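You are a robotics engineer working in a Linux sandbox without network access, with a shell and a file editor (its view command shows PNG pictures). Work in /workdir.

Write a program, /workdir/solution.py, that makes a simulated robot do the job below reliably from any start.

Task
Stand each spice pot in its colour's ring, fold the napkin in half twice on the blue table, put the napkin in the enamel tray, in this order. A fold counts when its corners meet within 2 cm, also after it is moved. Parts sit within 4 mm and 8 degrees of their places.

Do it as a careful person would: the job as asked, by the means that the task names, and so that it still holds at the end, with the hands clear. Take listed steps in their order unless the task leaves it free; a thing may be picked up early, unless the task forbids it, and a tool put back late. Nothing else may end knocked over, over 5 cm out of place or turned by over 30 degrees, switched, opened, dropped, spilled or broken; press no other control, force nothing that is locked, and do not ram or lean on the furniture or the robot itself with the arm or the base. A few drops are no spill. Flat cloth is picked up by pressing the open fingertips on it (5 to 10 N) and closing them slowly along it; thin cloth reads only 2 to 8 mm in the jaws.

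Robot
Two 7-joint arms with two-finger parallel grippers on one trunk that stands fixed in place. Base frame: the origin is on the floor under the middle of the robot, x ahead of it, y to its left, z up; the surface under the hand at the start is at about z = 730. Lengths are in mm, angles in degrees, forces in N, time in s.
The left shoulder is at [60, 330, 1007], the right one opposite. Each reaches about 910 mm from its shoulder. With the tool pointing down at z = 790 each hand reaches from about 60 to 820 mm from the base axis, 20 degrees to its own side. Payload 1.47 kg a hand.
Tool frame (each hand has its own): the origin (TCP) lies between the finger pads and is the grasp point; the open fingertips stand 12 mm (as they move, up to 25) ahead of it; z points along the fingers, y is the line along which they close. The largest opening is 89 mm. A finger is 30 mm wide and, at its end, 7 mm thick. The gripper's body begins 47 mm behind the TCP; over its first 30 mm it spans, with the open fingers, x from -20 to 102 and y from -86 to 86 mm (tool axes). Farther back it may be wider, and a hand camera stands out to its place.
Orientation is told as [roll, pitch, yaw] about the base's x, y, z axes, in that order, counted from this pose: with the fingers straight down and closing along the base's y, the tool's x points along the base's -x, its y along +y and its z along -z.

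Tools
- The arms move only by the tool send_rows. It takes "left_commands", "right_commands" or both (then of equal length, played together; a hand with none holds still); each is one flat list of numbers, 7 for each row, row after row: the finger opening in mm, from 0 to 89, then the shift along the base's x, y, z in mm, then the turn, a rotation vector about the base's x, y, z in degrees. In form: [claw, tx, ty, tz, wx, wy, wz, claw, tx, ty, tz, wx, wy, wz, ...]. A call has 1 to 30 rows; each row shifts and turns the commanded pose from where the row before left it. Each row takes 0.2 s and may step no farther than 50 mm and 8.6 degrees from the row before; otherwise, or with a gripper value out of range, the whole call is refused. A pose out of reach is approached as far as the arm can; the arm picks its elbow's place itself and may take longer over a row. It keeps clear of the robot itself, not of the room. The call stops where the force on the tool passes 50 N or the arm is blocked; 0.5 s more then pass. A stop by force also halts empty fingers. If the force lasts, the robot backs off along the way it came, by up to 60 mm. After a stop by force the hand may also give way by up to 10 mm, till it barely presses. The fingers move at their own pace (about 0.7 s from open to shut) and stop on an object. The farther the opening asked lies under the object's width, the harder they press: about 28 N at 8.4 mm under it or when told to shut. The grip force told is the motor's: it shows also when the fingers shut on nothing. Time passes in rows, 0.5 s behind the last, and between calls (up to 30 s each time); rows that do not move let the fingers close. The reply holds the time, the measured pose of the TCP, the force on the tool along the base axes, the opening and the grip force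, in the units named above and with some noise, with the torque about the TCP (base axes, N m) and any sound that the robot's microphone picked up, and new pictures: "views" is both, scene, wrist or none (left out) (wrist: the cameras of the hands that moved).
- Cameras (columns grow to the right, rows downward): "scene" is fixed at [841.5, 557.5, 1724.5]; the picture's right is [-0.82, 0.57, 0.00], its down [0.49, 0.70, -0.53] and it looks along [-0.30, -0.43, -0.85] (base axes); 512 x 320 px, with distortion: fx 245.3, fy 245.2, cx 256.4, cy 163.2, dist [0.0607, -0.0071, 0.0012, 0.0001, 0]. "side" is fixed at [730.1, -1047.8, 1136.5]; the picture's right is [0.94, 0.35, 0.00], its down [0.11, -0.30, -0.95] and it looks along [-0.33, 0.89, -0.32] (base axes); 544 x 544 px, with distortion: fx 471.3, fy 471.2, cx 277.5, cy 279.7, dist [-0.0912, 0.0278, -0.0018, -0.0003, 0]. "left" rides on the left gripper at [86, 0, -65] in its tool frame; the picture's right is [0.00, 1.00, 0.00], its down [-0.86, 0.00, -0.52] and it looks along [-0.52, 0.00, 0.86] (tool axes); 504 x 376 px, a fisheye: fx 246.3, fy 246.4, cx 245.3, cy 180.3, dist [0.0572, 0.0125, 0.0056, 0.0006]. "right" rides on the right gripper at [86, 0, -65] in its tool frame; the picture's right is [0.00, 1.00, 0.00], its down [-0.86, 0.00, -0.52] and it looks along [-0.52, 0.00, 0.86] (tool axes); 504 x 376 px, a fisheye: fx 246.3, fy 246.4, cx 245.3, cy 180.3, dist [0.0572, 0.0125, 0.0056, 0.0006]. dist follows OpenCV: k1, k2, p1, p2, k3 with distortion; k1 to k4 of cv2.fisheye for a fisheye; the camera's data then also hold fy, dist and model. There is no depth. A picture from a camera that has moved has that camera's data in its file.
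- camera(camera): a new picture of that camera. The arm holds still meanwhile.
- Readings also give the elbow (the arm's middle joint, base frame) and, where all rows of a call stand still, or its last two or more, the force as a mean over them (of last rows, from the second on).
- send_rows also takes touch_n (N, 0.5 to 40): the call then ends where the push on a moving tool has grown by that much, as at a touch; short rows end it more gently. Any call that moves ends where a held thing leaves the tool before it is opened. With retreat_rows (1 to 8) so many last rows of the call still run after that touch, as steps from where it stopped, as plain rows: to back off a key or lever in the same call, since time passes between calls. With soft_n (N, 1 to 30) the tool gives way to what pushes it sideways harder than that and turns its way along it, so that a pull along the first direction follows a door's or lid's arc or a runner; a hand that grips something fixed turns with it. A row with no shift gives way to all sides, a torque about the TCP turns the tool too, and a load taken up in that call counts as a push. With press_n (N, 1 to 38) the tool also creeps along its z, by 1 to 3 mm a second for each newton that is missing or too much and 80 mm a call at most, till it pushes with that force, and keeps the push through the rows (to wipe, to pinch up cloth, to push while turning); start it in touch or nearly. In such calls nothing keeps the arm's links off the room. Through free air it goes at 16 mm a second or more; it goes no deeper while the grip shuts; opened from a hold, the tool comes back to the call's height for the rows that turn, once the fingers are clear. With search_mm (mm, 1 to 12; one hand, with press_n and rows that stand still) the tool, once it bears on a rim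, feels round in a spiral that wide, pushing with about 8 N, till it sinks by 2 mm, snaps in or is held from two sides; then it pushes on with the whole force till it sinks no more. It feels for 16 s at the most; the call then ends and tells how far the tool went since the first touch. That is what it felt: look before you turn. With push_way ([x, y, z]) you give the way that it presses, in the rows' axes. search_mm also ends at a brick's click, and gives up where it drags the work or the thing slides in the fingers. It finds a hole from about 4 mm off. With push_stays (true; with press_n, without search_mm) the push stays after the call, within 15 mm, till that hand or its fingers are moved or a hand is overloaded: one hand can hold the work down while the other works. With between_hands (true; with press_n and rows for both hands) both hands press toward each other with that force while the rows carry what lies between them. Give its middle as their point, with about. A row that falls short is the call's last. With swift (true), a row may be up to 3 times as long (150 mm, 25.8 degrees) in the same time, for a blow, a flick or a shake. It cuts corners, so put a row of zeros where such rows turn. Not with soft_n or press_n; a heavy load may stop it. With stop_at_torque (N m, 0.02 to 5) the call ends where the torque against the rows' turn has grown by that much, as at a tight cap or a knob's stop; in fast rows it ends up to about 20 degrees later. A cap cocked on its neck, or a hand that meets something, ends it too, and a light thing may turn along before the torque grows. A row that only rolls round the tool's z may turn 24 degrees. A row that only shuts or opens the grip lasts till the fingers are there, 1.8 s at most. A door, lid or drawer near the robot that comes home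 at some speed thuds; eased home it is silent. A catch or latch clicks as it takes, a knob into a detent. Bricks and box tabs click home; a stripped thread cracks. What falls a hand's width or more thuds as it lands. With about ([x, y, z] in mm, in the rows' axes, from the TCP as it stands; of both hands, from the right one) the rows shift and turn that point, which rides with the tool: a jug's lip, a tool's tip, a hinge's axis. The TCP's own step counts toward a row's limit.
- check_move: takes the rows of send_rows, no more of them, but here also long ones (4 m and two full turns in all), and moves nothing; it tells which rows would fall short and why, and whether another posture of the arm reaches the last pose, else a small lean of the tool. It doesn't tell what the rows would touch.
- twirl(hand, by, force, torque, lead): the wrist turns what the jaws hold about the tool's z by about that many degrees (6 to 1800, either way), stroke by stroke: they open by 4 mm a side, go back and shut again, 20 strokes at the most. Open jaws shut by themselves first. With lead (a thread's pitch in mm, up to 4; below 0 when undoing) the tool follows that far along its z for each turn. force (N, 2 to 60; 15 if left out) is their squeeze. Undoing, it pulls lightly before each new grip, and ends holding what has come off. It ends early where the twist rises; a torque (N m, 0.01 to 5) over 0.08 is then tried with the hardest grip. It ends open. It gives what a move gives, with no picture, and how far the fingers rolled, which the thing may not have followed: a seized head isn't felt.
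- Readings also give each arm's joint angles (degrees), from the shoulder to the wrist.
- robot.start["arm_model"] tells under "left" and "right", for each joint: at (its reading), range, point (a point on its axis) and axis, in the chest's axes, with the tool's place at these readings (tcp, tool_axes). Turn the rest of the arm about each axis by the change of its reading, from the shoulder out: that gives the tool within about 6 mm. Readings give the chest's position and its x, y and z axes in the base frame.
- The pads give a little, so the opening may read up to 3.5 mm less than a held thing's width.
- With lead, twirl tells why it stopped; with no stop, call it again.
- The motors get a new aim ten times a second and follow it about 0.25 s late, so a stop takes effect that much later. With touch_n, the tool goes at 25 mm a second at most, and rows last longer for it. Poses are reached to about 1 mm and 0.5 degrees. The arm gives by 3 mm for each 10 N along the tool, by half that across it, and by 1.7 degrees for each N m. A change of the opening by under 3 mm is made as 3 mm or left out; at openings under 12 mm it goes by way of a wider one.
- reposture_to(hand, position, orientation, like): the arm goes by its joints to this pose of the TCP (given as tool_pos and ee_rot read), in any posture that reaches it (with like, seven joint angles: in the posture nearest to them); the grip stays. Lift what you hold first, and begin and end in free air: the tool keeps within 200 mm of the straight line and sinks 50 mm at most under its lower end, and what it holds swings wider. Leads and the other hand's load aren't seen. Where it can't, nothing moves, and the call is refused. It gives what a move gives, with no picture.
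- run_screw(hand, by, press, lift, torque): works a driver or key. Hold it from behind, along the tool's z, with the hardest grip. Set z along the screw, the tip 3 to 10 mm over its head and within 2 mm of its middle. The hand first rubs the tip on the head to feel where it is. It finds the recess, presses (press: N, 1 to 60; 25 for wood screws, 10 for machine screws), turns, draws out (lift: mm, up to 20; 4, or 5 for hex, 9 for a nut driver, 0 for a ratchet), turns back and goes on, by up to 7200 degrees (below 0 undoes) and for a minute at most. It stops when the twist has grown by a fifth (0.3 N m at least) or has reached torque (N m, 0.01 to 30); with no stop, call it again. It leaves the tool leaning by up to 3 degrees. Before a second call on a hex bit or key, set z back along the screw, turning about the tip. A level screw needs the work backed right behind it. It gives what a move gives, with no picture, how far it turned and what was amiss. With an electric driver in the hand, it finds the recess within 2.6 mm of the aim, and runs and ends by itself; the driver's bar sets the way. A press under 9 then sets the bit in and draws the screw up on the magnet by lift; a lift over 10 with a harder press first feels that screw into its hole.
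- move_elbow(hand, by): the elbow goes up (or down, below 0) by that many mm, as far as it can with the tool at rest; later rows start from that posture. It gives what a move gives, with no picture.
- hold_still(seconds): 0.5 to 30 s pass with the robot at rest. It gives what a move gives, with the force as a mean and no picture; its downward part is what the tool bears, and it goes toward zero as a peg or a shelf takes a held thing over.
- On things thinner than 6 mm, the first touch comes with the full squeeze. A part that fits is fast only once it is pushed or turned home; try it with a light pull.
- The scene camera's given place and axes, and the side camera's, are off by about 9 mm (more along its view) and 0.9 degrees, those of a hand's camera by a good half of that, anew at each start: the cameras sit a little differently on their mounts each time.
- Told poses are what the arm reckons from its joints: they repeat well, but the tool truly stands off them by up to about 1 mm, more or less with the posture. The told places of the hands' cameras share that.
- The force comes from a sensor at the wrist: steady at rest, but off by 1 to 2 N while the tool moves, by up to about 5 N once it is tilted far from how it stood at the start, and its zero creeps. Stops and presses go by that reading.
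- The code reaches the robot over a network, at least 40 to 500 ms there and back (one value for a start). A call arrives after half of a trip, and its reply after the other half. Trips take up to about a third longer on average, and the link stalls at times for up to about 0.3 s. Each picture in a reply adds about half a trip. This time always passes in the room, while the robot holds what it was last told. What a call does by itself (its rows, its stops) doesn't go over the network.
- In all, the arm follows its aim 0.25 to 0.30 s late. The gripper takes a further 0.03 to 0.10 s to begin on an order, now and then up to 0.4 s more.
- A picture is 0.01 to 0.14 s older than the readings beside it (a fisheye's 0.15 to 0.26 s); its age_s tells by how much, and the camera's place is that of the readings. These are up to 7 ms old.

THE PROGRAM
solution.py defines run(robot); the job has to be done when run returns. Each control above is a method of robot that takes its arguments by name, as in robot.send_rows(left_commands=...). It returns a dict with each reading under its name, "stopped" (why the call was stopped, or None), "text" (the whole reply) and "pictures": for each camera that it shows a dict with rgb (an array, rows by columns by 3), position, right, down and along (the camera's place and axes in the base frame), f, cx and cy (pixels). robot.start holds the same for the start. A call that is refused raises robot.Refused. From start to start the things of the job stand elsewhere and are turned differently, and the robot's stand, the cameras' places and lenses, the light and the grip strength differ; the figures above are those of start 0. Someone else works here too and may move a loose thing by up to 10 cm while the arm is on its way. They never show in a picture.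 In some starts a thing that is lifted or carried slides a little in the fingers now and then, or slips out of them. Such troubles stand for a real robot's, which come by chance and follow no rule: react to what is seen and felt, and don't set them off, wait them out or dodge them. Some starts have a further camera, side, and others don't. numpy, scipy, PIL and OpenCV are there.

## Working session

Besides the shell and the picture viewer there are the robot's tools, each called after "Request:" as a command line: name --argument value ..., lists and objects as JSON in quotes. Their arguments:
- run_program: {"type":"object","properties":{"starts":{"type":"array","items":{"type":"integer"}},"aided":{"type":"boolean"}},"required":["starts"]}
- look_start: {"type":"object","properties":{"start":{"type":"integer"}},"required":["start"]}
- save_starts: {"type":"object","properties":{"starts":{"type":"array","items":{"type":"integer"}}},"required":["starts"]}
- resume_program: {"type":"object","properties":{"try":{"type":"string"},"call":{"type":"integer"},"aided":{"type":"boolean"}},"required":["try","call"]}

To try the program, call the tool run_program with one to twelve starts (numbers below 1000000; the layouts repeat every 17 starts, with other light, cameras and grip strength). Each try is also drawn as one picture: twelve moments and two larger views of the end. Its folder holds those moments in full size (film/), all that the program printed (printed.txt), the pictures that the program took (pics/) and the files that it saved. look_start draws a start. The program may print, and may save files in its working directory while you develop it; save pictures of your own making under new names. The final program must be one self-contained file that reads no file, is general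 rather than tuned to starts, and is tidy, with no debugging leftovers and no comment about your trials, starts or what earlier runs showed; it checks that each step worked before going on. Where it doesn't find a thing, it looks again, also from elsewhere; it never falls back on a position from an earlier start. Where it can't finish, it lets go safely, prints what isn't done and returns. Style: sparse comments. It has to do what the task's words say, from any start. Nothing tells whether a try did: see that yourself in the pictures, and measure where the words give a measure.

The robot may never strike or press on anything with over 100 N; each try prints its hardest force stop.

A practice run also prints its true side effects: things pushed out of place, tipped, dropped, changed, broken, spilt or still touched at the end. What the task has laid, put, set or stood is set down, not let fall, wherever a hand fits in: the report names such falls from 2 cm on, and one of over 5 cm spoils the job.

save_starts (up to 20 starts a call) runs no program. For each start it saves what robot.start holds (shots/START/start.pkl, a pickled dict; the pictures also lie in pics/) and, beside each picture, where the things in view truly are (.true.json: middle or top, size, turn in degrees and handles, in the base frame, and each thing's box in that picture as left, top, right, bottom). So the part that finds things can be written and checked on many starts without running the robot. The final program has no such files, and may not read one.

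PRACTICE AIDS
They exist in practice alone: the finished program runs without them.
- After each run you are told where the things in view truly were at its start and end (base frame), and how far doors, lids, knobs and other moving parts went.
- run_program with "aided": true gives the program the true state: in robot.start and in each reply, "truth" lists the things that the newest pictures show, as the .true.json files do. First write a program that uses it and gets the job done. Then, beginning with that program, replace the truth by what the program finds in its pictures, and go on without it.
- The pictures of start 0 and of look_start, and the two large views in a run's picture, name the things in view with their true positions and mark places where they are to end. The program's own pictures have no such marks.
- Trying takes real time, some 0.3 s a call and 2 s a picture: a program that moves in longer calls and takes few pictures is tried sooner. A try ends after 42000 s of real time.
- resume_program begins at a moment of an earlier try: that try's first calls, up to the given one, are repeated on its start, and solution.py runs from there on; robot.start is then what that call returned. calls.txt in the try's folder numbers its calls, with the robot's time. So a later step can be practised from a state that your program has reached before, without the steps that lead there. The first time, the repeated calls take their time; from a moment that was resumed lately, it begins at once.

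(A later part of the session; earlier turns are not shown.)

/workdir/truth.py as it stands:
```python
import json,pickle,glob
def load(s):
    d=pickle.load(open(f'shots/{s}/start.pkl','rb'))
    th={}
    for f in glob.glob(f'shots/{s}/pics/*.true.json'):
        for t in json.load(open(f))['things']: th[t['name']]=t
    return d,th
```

View /workdir/v/ov0.png

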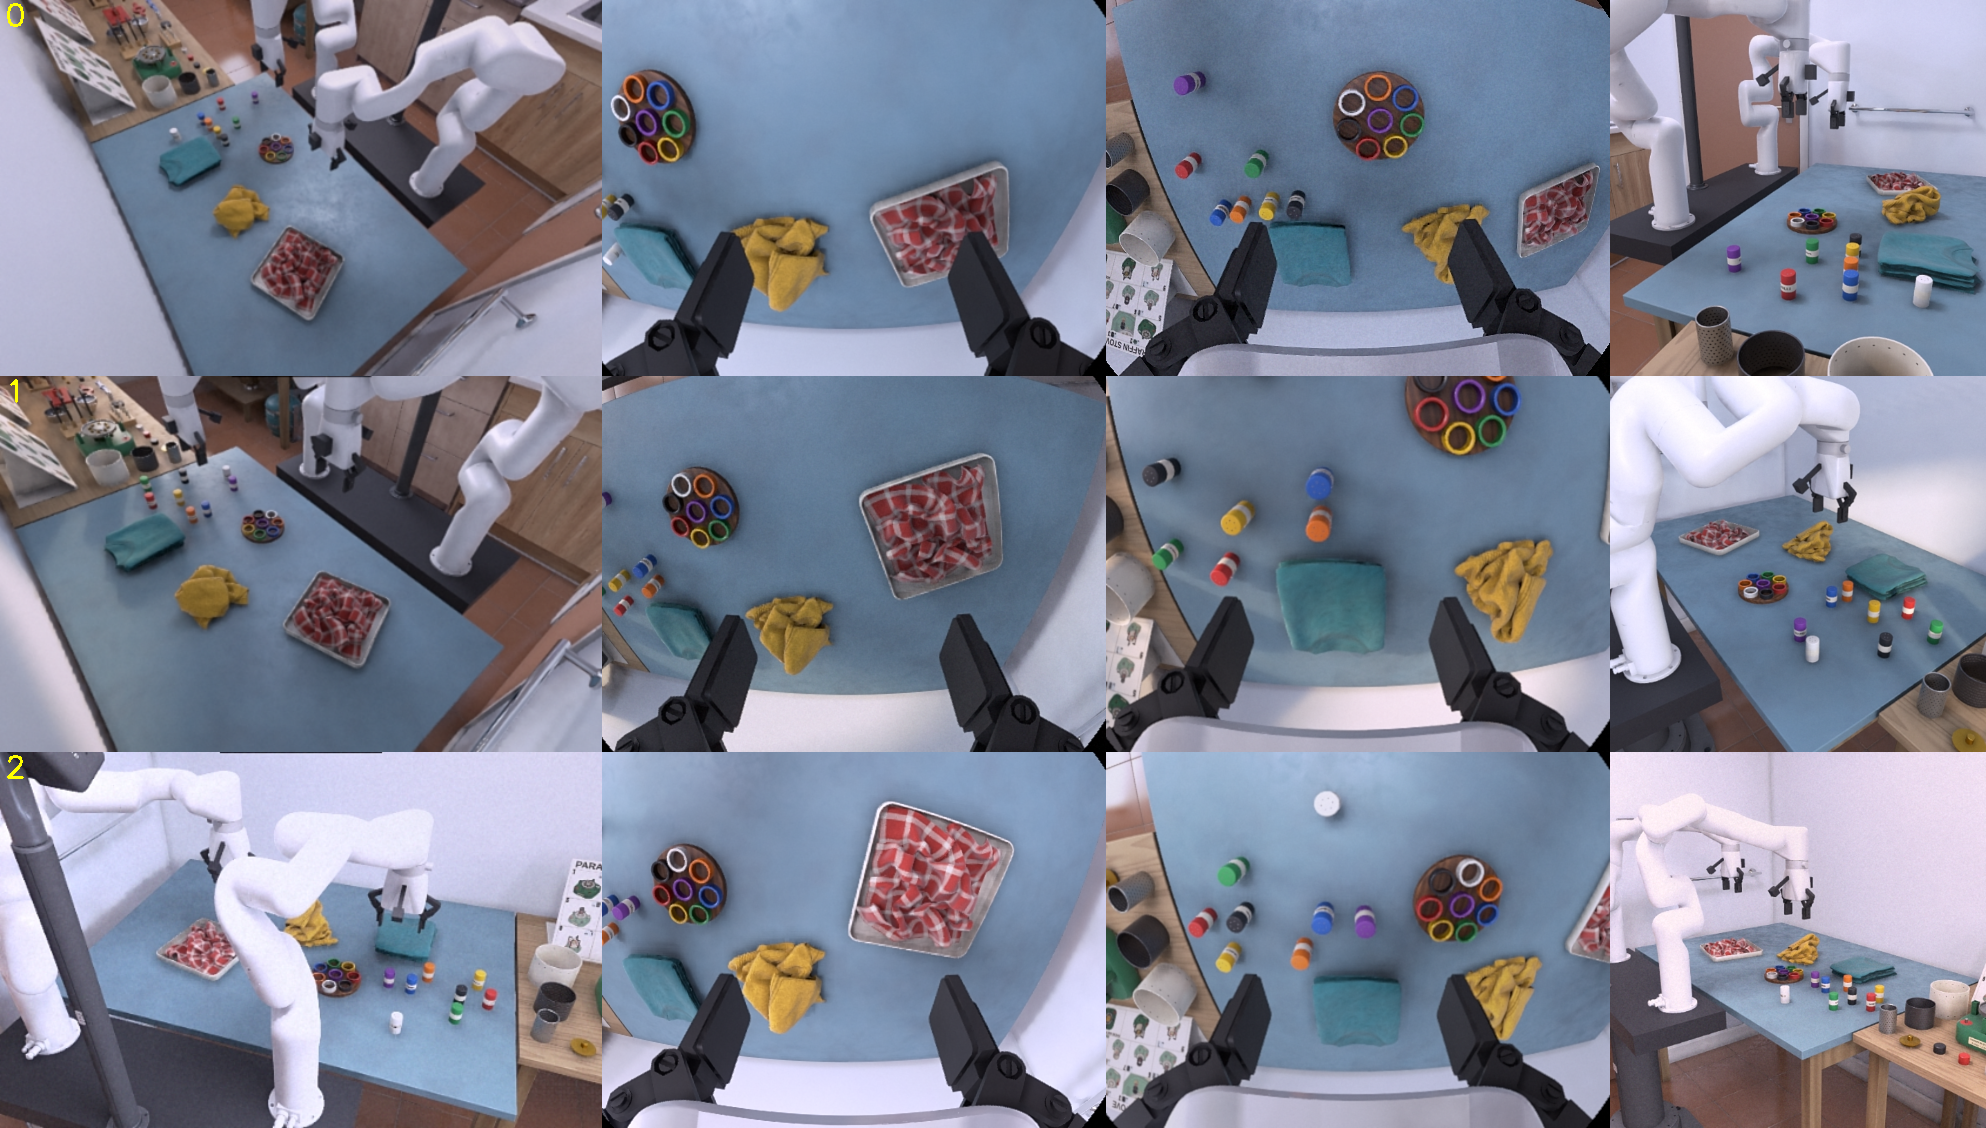

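View /workdir/v/ov3.png

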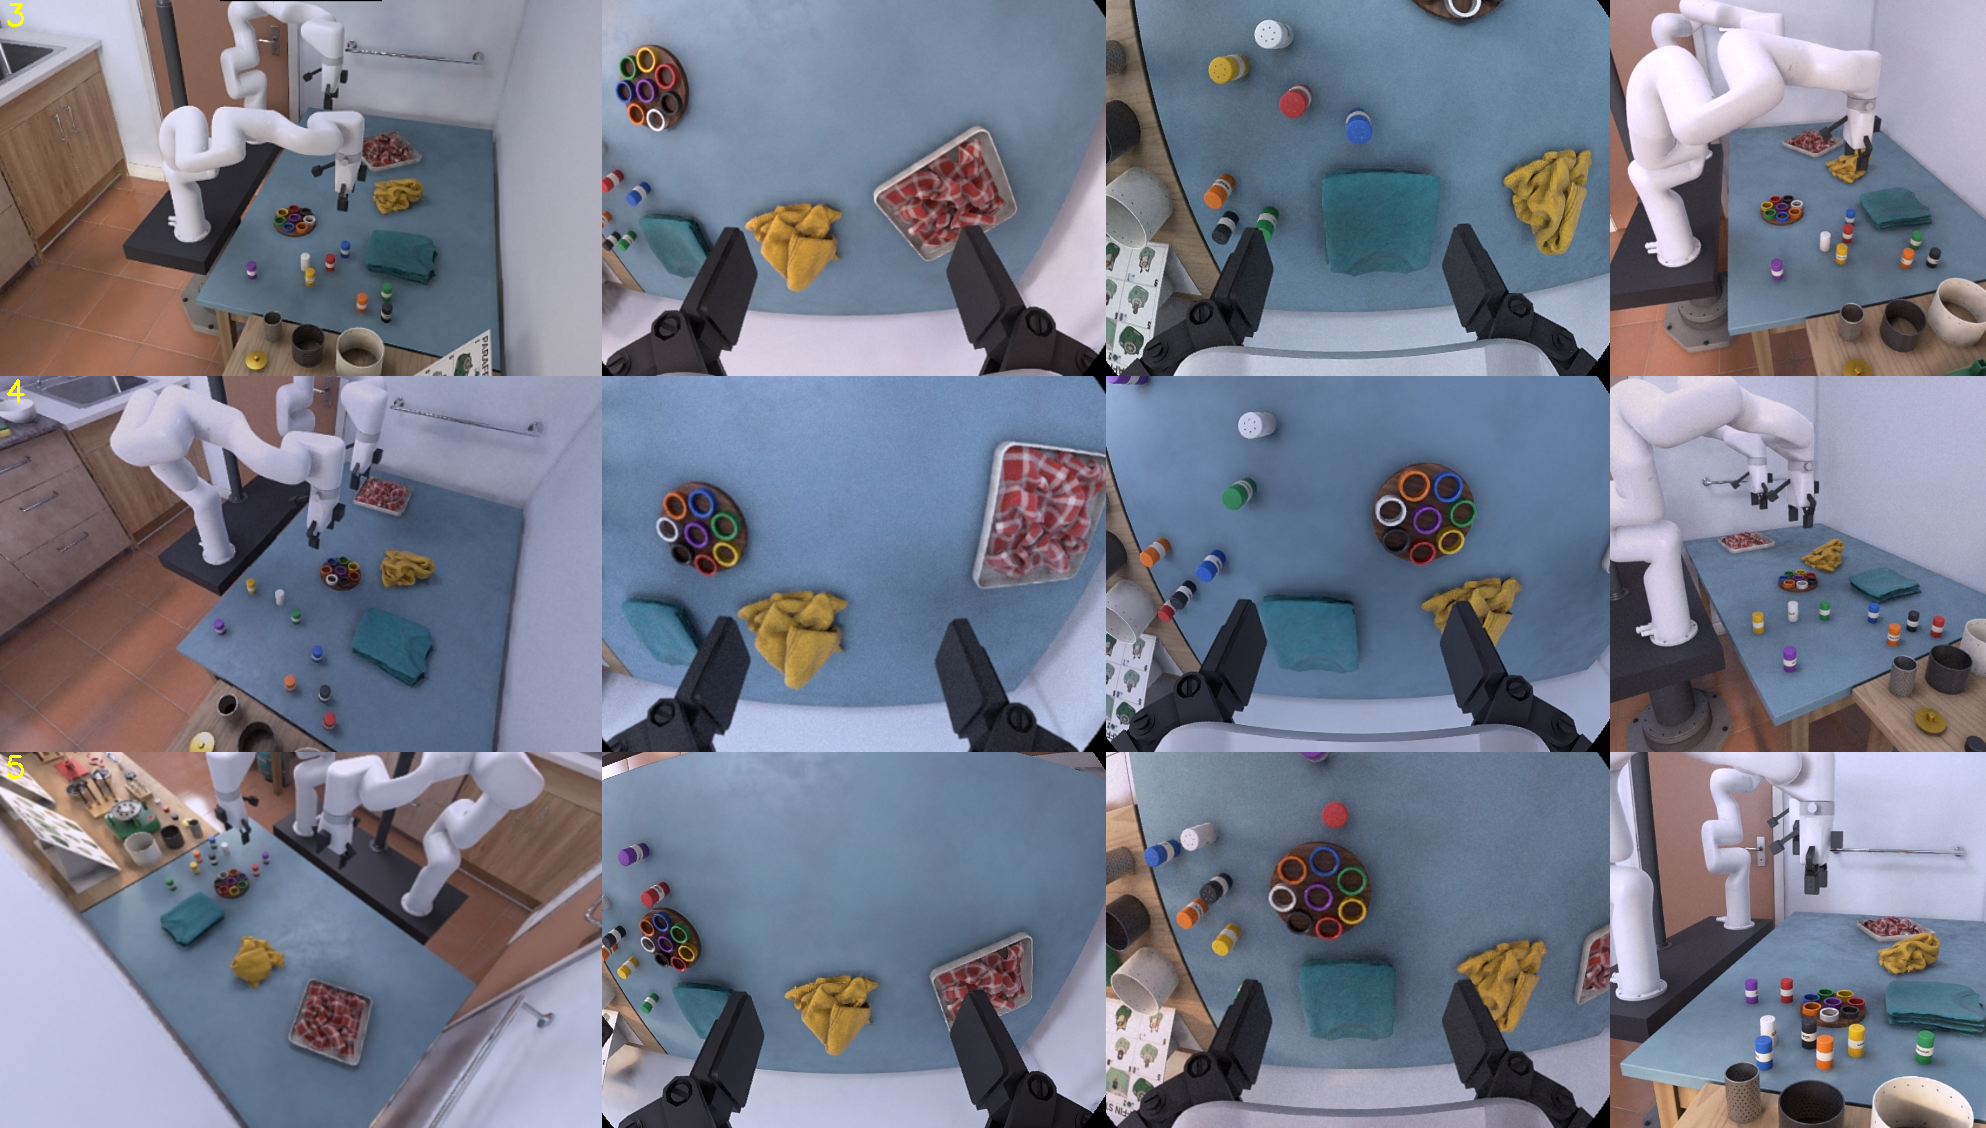

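```bash
cd /workdir; cat > cam.py <<'E'
import numpy as np, cv2
def project(pic, P):
    P=np.asarray(P,float); d=P-np.asarray(pic['position'],float)
    x,y,z=d@np.asarray(pic['right']),d@np.asarray(pic['down']),d@np.asarray(pic['along'])
    k=pic['dist']
    if pic['model']=='fisheye':
        r=np.hypot(x,y)+1e-9; t=np.arctan2(r,z); t2=t*t
        td=t*(1+t2*(k[0]+t2*(k[1]+t2*(k[2]+t2*k[3]))))
        u,v=td*x/r,td*y/r
    else:
        z=np.maximum(z,1e-3); a,b=x/z,y/z; r2=a*a+b*b
        g=1+r2*(k[0]+r2*(k[1]+r2*k[4]))
        u=a*g+2*k[2]*a*b+k[3]*(r2+2*a*a); v=b*g+k[2]*(r2+2*b*b)+2*k[3]*a*b
    return np.stack([pic['f']*u+pic['cx'],pic['fy']*v+pic['cy']],-1)
def ortho(pic,x0,x1,y0,y1,z,res=1.0):
    xs=np.arange(x1,x0,-res); ys=np.arange(y1,y0,-res)
    X,Y=np.meshgrid(xs,ys,indexing='ij')
    uv=project(pic,np.stack([X,Y,np.full_like(X,z)],-1)).astype(np.float32)
    return cv2.remap(pic['rgb'],uv[...,0],uv[...,1],cv2.INTER_CUBIC)
E
cat > map.py <<'E'
from truth import load
import numpy as np, cv2
from PIL import Image
tiles=[]
for s in range(17):
    d,th=load(s)
    sc=0.3
    im=np.full((int(1250*sc),int(1600*sc),3),255,np.uint8)
    def px(p): return (int((750-p[1])*sc),int((1200-p[0])*sc))
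    tb=th['blue table']['top']
    cv2.rectangle(im,px((tb[0]+430,tb[1]+640)),px((tb[0]-430,tb[1]-640)),(170,200,230),-1)
    t=th['linen tray']; a=np.radians(t['yaw']); R=np.array([[np.cos(a),-np.sin(a)],[np.sin(a),np.cos(a)]])
    cv2.polylines(im,[np.array([px(np.array(t['top'][:2])+R@np.array(c)*118) for c in [(1,1),(1,-1),(-1,-1),(-1,1)]])],True,(0,0,0),2)
    cv2.circle(im,px(th['spice stand']['centre']),int(77*sc),(120,70,30),-1)
    o=np.array(tb[:2])-[640,-5]
    cv2.fillPoly(im,[np.array([px(np.array(c)+o) for c in [[789,97],[631,68],[694,-109],[809,-14]]])],(220,180,0))
    cv2.rectangle(im,px(np.array([789+95,-319+115])+o),px(np.array([789-95,-319-115])+o),(0,130,130),-1)
    for n,t in th.items():
        if 'pot' in n: cv2.circle(im,px(t['centre']),int(15*sc),(200,0,0),-1)
    for y in(330,-330): cv2.circle(im,px((60,y)),8,(0,0,0),-1)
    cv2.putText(im,str(s),(5,25),0,1,(0,0,0),2)
    tiles.append(im)
tiles+= [np.zeros_like(tiles[0])]*3
Image.fromarray(np.vstack([np.hstack(tiles[i:i+4]) for i in range(0,20,4)])).save('v/map.png')
# napkin in the tray frame
for s in range(17):
    d,th=load(s); t=th['linen tray']; a=np.radians(t['yaw']); R=np.array([[np.cos(a),-np.sin(a)],[np.sin(a),np.cos(a)]])
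    print(s,[np.round(R.T@(np.array(c[:2])-t['top'][:2])).tolist() for c in th['napkin']['own_corners']],th['napkin']['lies_open'])
E
python3 map.py
```

```text
0 [[-94.0, -83.0], [113.0, -108.0], [114.0, 62.0], [-104.0, 92.0]] 0.39
1 [[-94.0, -83.0], [114.0, -109.0], [114.0, 61.0], [-104.0, 91.0]] 0.39
2 [[-93.0, -83.0], [114.0, -108.0], [115.0, 62.0], [-104.0, 91.0]] 0.39
3 [[-94.0, -82.0], [112.0, -108.0], [115.0, 61.0], [-104.0, 93.0]] 0.4
4 [[-93.0, -83.0], [114.0, -107.0], [115.0, 62.0], [-104.0, 92.0]] 0.39
5 [[-93.0, -84.0], [114.0, -108.0], [115.0, 62.0], [-104.0, 92.0]] 0.39
6 [[-94.0, -82.0], [113.0, -107.0], [114.0, 63.0], [-105.0, 92.0]] 0.39
7 [[-93.0, -83.0], [113.0, -108.0], [115.0, 61.0], [-104.0, 92.0]] 0.39
8 [[-93.0, -82.0], [113.0, -108.0], [114.0, 62.0], [-104.0, 93.0]] 0.39
9 [[-94.0, -83.0], [113.0, -109.0], [115.0, 61.0], [-104.0, 93.0]] 0.39
10 [[-93.0, -84.0], [114.0, -107.0], [114.0, 62.0], [-105.0, 92.0]] 0.39
11 [[-94.0, -83.0], [113.0, -108.0], [115.0, 62.0], [-104.0, 92.0]] 0.39
12 [[-93.0, -84.0], [114.0, -107.0], [114.0, 62.0], [-106.0, 91.0]] 0.39
13 [[-94.0, -82.0], [112.0, -109.0], [115.0, 61.0], [-104.0, 93.0]] 0.39
14 [[-93.0, -83.0], [114.0, -107.0], [115.0, 62.0], [-104.0, 92.0]] 0.39
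15 [[-93.0, -83.0], [113.0, -107.0], [113.0, 62.0], [-105.0, 92.0]] 0.39
16 [[-93.0, -83.0], [113.0, -108.0], [114.0, 62.0], [-105.0, 92.0]] 0.39
```

View /workdir/v/map.png

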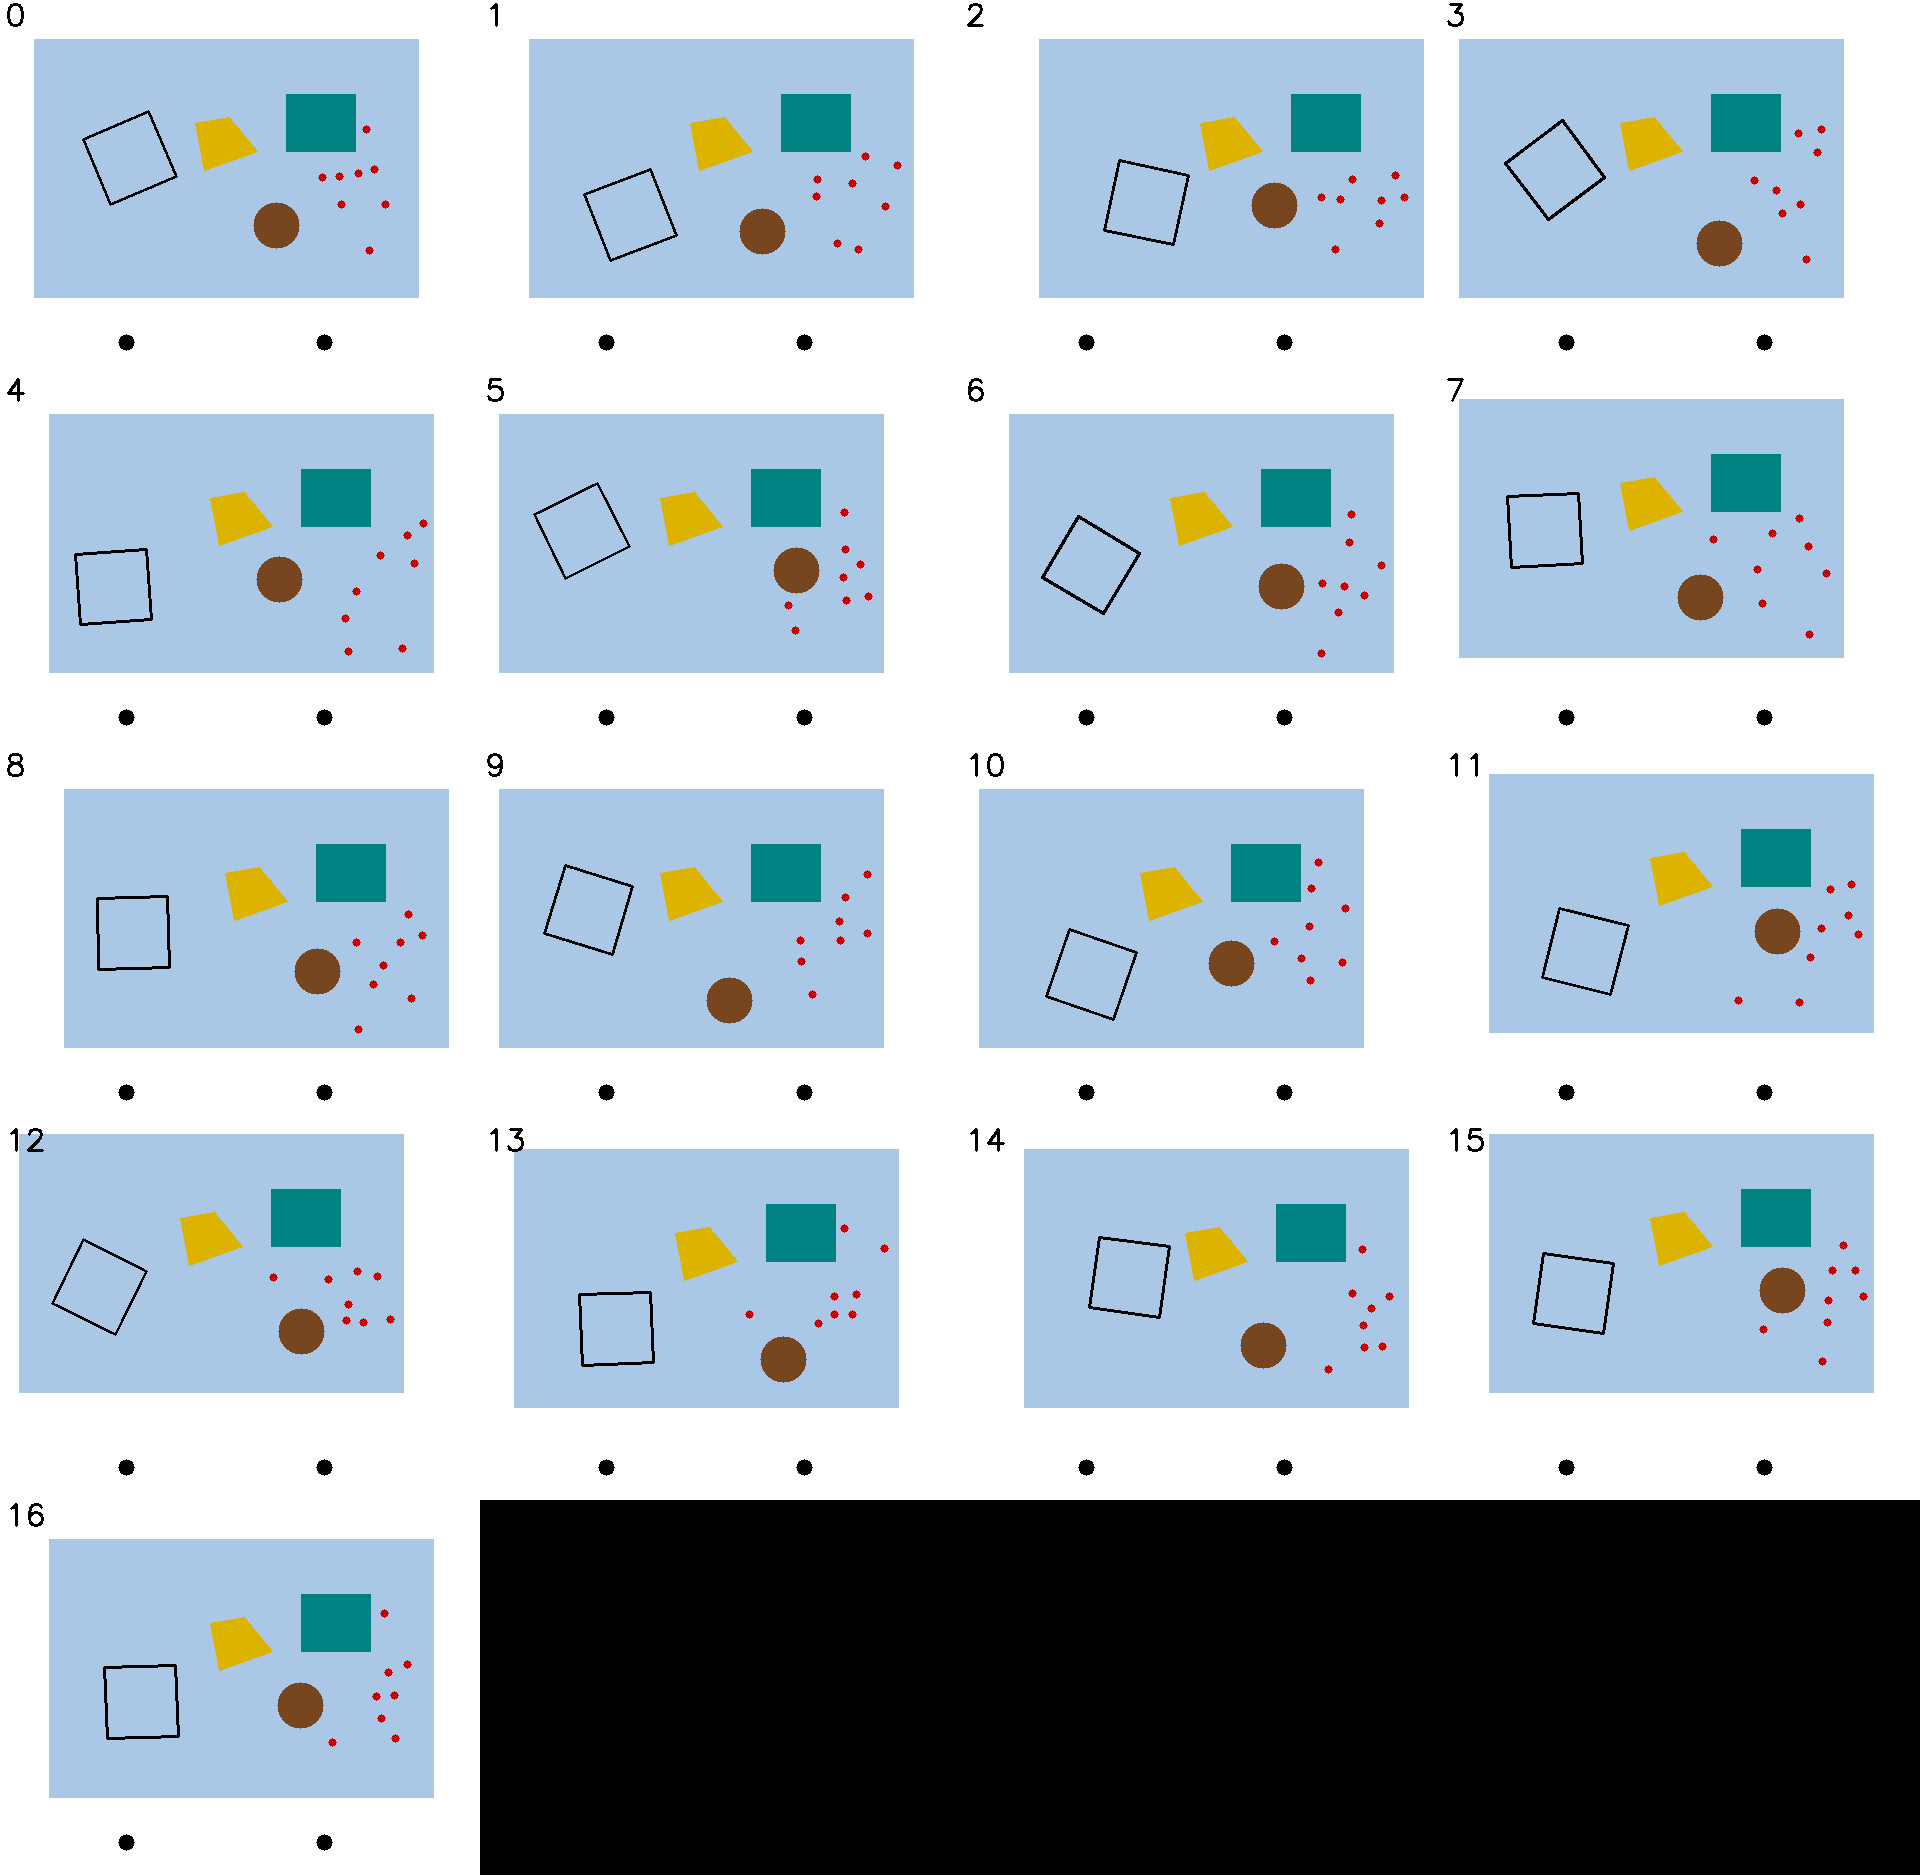

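View /workdir/v/ov12.png

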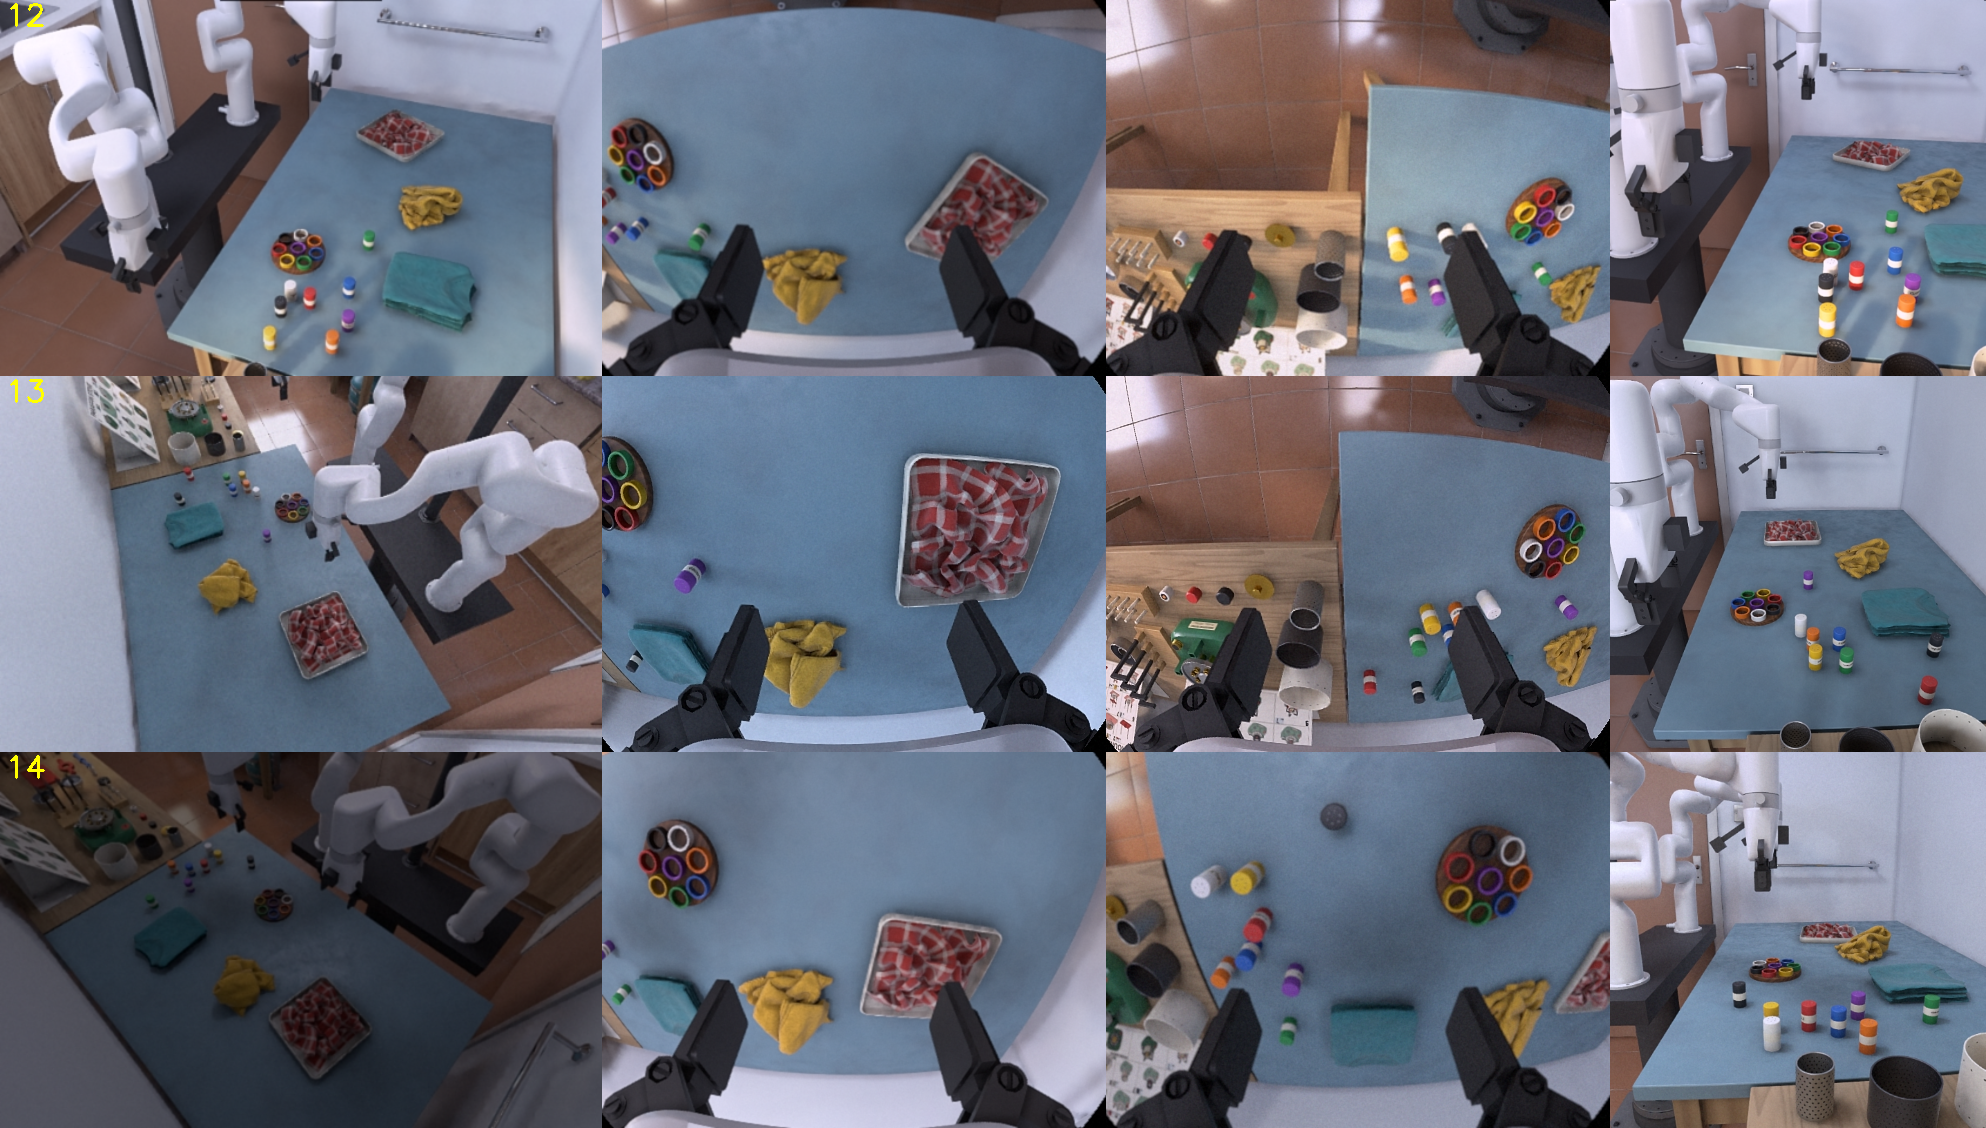

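```bash
cd /workdir; cat > solution.py <<'E'
import numpy as np, pickle, os, time, sys
from scipy.spatial.transform import Rotation as Rot
DOWN=np.diag([-1.,1,-1])
def ori(yaw=0,pitch=0):
    return Rot.from_euler('ZY',[yaw,pitch],degrees=True).as_matrix()@DOWN
def run(robot):
    print(os.getcwd(), sys.version, [a for a in dir(robot) if not a.startswith('_')])
    st={'r':robot.start}
    def pose(h):
        r=st['r']; return np.array(r[h+'_tool_pos']),Rot.from_euler('xyz',r[h+'_ee_rot'],degrees=True).as_matrix()@DOWN
    def go(goals,claw=89,**kw):
        n=1;D={}
        for h,(p,R) in goals.items():
            p0,R0=pose(h); d=np.array(p)-p0; w=Rot.from_matrix(R@R0.T).as_rotvec(degrees=True)
            D[h]=(d,w); n=max(n,int(np.ceil(np.linalg.norm(d)/40)),int(np.ceil(np.linalg.norm(w)/8)))
        t=time.time()
        st['r']=robot.send_rows(**{h+'_commands':[claw,*(d/n),*(w/n)]*n for h,(d,w) in D.items()},**kw)
        print(n,'rows',round(time.time()-t,2),'s real; t',st['r']['t'],st['r']['stopped'],[(h,np.round(pose(h)[0]-goals[h][0],1),st['r'][h+'_ee_rot'],st['r'][h+'_joint angles']) for h in goals])
        return st['r']
    T={t['name']:t for t in robot.start['truth']}
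    tr=np.array(T['linen tray']['top']); sd=np.array(T['spice stand']['centre'])
    r=go({'left':(tr+[40,0,200],ori(0,20)),'right':(sd+[0,0,100],ori(0,10))},views='wrist')
    print(r['text']); print(list(r))
    r=go({'left':(tr+[-40,0,100],ori(0,0)),'right':(sd+[0,0,60],ori(0,0))},views='wrist')
    pot=np.array(T['cumin pot']['centre'])
    r=go({'left':(tr+[0,-80,100],ori(0,0)),'right':(pot+[0,0,90],ori(0,0))},claw=45,views='wrist')
    r=go({'left':(tr+[0,60,100],ori(0,0)),'right':(pot+[0,0,90],ori(90,0))},claw=0,views='both')
    print(r['text'])
E
```

```text
(no output)
```

Request:
run_program --starts '[1]' --aided true

```text
start 1: the program ran to its end; ended at 9 s after 4 calls; force stops 0; side effects: none; picture: runs/002_start1/film.png
truly, at the start (base frame, mm): spice stand middle [430.0, -190.0, 743.0], turned -162.0 degrees; salt pot middle [369.0, -513.0, 758.0], turned 169.0 degrees; pepper pot middle [512.0, -602.0, 758.0], turned 67.0 degrees; chilli pot middle [677.0, -535.0, 758.0], turned 113.0 degrees; turmeric pot middle [590.0, -491.0, 758.0], turned 59.0 degrees; coriander pot middle [648.0, -642.0, 758.0], turned 180.0 degrees; cumin pot middle [545.0, -371.0, 758.0], turned -108.0 degrees; ginger pot middle [601.0, -375.0, 758.0], turned 157.0 degrees; cloves pot middle [387.0, -441.0, 758.0], turned -31.0 degrees; napkin middle [481.0, 248.0, 749.0], its own corners [[373.0, 306.0, 735.0], [423.0, 103.0, 735.0], [582.0, 163.0, 735.0], [532.0, 378.0, 735.0]], 39% lying open; blue table top [640.0, -55.0, 730.0], turned -90.0 degrees; linen tray top [484.0, 248.0, 734.0], turned -69.0 degrees; folded teal t-shirt middle [778.0, -362.0, 761.0], turned -89.0 degrees; folded teal t-shirt middle [789.0, -369.0, 740.0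], turned -91.0 degrees; enamel tray middle [484.0, 248.0, 742.0], turned -69.0 degrees; yellow t-shirt middle [730.0, -47.0, 763.0], its own corners (two of the hem, then the upper outer ends) [[677.0, -126.0, 732.0], [657.0, 49.0, 735.0], [725.0, 20.0, 731.0], [733.0, -69.0, 731.0]], the middle of its top edge [747.0, 17.0, 732.0], 18% lying open
truly, at the end (base frame, mm): spice stand middle [430.0, -190.0, 743.0], turned -162.0 degrees; salt pot middle [369.0, -513.0, 758.0], turned 169.0 degrees; pepper pot middle [512.0, -602.0, 758.0], turned 67.0 degrees; chilli pot middle [677.0, -535.0, 758.0], turned 113.0 degrees; turmeric pot middle [590.0, -491.0, 758.0], turned 59.0 degrees; coriander pot middle [648.0, -642.0, 758.0], turned 180.0 degrees; cumin pot middle [545.0, -371.0, 758.0], turned -108.0 degrees; ginger pot middle [601.0, -375.0, 758.0], turned 157.0 degrees; cloves pot middle [387.0, -441.0, 758.0], turned -31.0 degrees; napkin middle [481.0, 248.0, 749.0], its own corners [[373.0, 306.0, 735.0], [423.0, 103.0, 735.0], [582.0, 163.0, 735.0], [532.0, 378.0, 735.0]], 39% lying open; blue table top [640.0, -55.0, 730.0], turned -90.0 degrees; linen tray top [484.0, 248.0, 734.0], turned -69.0 degrees; enamel tray middle [484.0, 248.0, 742.0], turned -69.0 degrees; folded teal t-shirt middle [778.0, -362.0, 761.0], turned -89.0 degrees; folded teal t-shirt middle [789.0, -369.0, 740.0], turned -91.0 degrees; yellow t-shirt middle [730.0, -47.0, 763.0], its own corners (two of the hem, then the upper outer ends) [[677.0, -126.0, 732.0], [657.0, 49.0, 735.0], [725.0, 20.0, 731.0], [733.0, -69.0, 731.0]], the middle of its top edge [747.0, 17.0, 732.0], 18% lying open
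4.1, -94.4, 131.5, -34.5, 61.1, -133.4]
right_elbow: [183.9, -454.0, 1247.1]
left joints allow a turn about the tool's z of: [0.0, -360.0]
right joints allow a turn about the tool's z of: [330.0, -60.0]
chest position: [-0.1, 0.1, 1006.9]
chest axes: [[1.0, 0.0, 0.0], [0.0, 1.0, 0.0001], [0.0, -0.0001, 1.0]]
['stopped', 'text', 't', 'left_tool_pos', 'left_ee_rot', 'left_contact_force', 'left_wrist_torque', 'left_finger_gap', 'left_gripper_force', 'left_joint angles', 'left_elbow', 'right_tool_pos', 'right_ee_rot', 'right_contact_force', 'right_wrist_torque', 'right_finger_gap', 'right_gripper_force', 'right_joint angles', 'right_elbow', "left joints allow a turn about the tool's z of", "right joints allow a turn about the tool's z of", 'chest position', 'chest axes', 'truth', 'pictures']
4 rows 2.33 s real; t 4.3 None [('left', array([ 1.5,  0.2, -0.9]), [0.2, 0.2, 0.0], [24.5, -1.3, -12.5, 143.0, -0.7, 38.5, -167.4]), ('right', array([0. , 0. , 0.2]), [0.0, 0.0, 0.0], [116.9, -30.3, -97.9, 141.0, -45.5, 44.4, -126.2])]
6 rows 2.56 s real; t 7.0 None [('left', array([-2. ,  0.4, -0.8]), [-0.1, -0.2, 0.2], [28.5, 8.2, -7.6, 131.3, 1.8, 40.4, -160.2]), ('right', array([-0.1,  0.3,  0.4]), [-0.1, -0.1, 0.2], [107.1, -39.0, -104.2, 119.7, -45.7, 58.7, -153.1])]
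12 rows 2.68 s real; t 8.9 None [('left', array([ -0.5, -70.2,   0.4]), [-0.2, -0.2, 0.1], [23.5, 5.1, -11.3, 135.3, 1.7, 39.5, -169.0]), ('right', array([0.1, 0.4, 0.3]), [0.1, -0.3, 39.1], [108.5, -97.1, -73.1, 115.9, -89.0, 107.9, -175.5])]
t: 8.9
left_tool_pos: [483.5, 237.8, 834.4]
left_ee_rot: [-0.2, -0.2, 0.1]
left_contact_force: [0.0, -0.3, 0.1]
left_wrist_torque: [0.05, -0.01, 0.0]
left_finger_gap: 0.0
left_gripper_force: 22.7
left_joint angles: [23.5, 5.1, -11.3, 135.3, 1.7, 39.5, -169.0]
left_elbow: [135.0, 308.9, 1293.9]
right_tool_pos: [545.1, -370.6, 848.3]
right_ee_rot: [0.1, -0.3, 39.1]
right_contact_force: [0.4, -0.5, 0.6]
right_wrist_torque: [0.06, 0.06, -0.01]
right_finger_gap: 0.0
right_gripper_force: 21.0
right_joint angles: [108.5, -97.1, -73.1, 115.9, -89.0, 107.9, -175.5]
right_elbow: [199.9, -592.2, 985.9]
right hand out of reach, approached as far as the arm can: row 6 (row 6: joint 7 at its end (1 is at the shoulder); short by 0.0 mm and 6.0 degrees)
left joints allow a turn about the tool's z of: [0.0, -360.0]
right joints allow a turn about the tool's z of: [350.0, 0.0]
chest position: [0.0, 0.1, 1006.9]
chest axes: [[1.0, -0.0001, 0.0], [0.0001, 1.0, 0.0], [0.0, 0.0, 1.0]]
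```

```bash
cd /workdir; ls -R runs/002_start1 | head -60; cat runs/002_start1/calls.txt | cut -c1-300; head -c 1500 runs/002_start1/printed.txt
cat > mont.py <<'E'
import sys, numpy as np, cv2
from PIL import Image
def mont(files,out,cols=3,scale=1.0,size=None):
    ims=[]
    for f in files:
        im=np.array(Image.open(f).convert('RGB')) if isinstance(f,str) else f
        if size: 
            k=min(size[0]/im.shape[1],size[1]/im.shape[0]); im=cv2.resize(im,None,fx=k,fy=k,interpolation=cv2.INTER_AREA if k<1 else cv2.INTER_CUBIC)
        elif scale!=1: im=cv2.resize(im,None,fx=scale,fy=scale,interpolation=cv2.INTER_AREA if scale<1 else cv2.INTER_CUBIC)
        im=im.copy()
        if isinstance(f,str): cv2.putText(im,f.split('/')[-1][:-4],(4,14),0,0.45,(255,255,0),1)
        ims.append(im)
    H=max(i.shape[0] for i in ims); W=max(i.shape[1] for i in ims)
    rows=(len(ims)+cols-1)//cols
    o=np.zeros((rows*H,cols*W,3),np.uint8)
    for k,i in enumerate(ims): o[k//cols*H:k//cols*H+i.shape[0],k%cols*W:k%cols*W+i.shape[1]]=i
    Image.fromarray(o).save(out)
if __name__=='__main__':
    mont(sys.argv[3:],'/workdir/v/m.png',int(sys.argv[1]),size=(int(504*float(sys.argv[2])),int(376*float(sys.argv[2]))))
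E
python3 mont.py 3 1.3 runs/002_start1/pics/00[1-4]*{left,right}.png
```

```text
runs/002_start1:
calls.txt
film
film.png
pics
printed.txt
solution.py

runs/002_start1/film:
00_0s.png
01_0s.png
02_7s.png
03_7s.png
04_7s.png
05_7s.png
06_9s.png
07_9s.png
08_9s.png
09_9s.png
10_9s.png
11_9s.png

runs/002_start1/pics:
000_left.json
000_left.png
000_right.json
000_right.png
000_scene.json
000_scene.png
000_side.json
000_side.png
001_left.json
001_left.png
001_right.json
001_right.png
002_left.json
002_left.png
002_right.json
002_right.png
003_left.json
003_left.png
003_right.json
003_right.png
005_left.json
005_left.png
005_right.json
005_right.png
005_scene.json
005_scene.png
1 2.0 s send_rows
2 4.3 s send_rows
3 7.0 s send_rows
4 8.9 s send_rows
/workdir/runs/002_start1 3.13.15 (main, Aug  5 2026, 12:25:43) [GCC 15.3.0] ['Refused', 'start']
7 rows 2.34 s real; t 2.0 None [('left', array([0.5, 0. , 0.9]), [-0.2, 20.0, -0.2], [20.8, 18.6, -14.3, 97.3, 6.8, 84.7, -175.5]), ('right', array([ 0.2,  0. , -0.9]), [0.0, 10.0, -0.2], [117.7, -34.1, -94.4, 131.5, -34.5, 61.1, -133.4])]
t: 2.0
left_tool_pos: [524.5, 248.0, 934.9]
left_ee_rot: [-0.2, 20.0, -0.2]
left_contact_force: [0.1, -0.6, 0.5]
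left_wrist_torque: [0.08, -0.03, -0.02]
left_finger_gap: 88.8
left_gripper_force: 0.1
left_joint angles: [20.8, 18.6, -14.3, 97.3, 6.8, 84.7, -175.5]
left_elbow: [196.9, 292.2, 1269.2]
right_tool_pos: [430.2, -190.0, 842.1]
right_ee_rot: [0.0, 10.0, -0.2]
right_contact_force: [-0.3, 0.0, -0.7]
right_wrist_torque: [0.0, 0.0, 0.0]
right_finger_gap: 88.8
right_gripper_force: 0.1
right_joint angles: [117.7, -34.1, -94.4, 131.5, -34.5, 61.1, -133.4]
right_elbow: [183.9, -454.0, 1247.1]
left joints allow a turn about the tool's z of: [0.0, -360.0]
right joints allow a turn about the tool's z of: [330.0, -60.0]
chest position: [-0.1, 0.1, 1006.9]
chest axes: [[1.0, 0.0, 0.0], [0.0, 1.0, 0.0001], [0.0, -0.0001, 1.0]]
['stopped', 'text', 't', 'left_tool_pos', 'left_ee_rot', 'left_contact_force', 'left_wrist_torque', 'left_finger_gap', 'left_gripper_force', 'left_joint angles', 'left_elbow', 'right_tool_pos', 'right_ee_rot', 'right_contact_force', 'right_wrist_torque', 'right_finger_gap', 'right_gripper_force', 'right_joint angles', 'right_elbo
```

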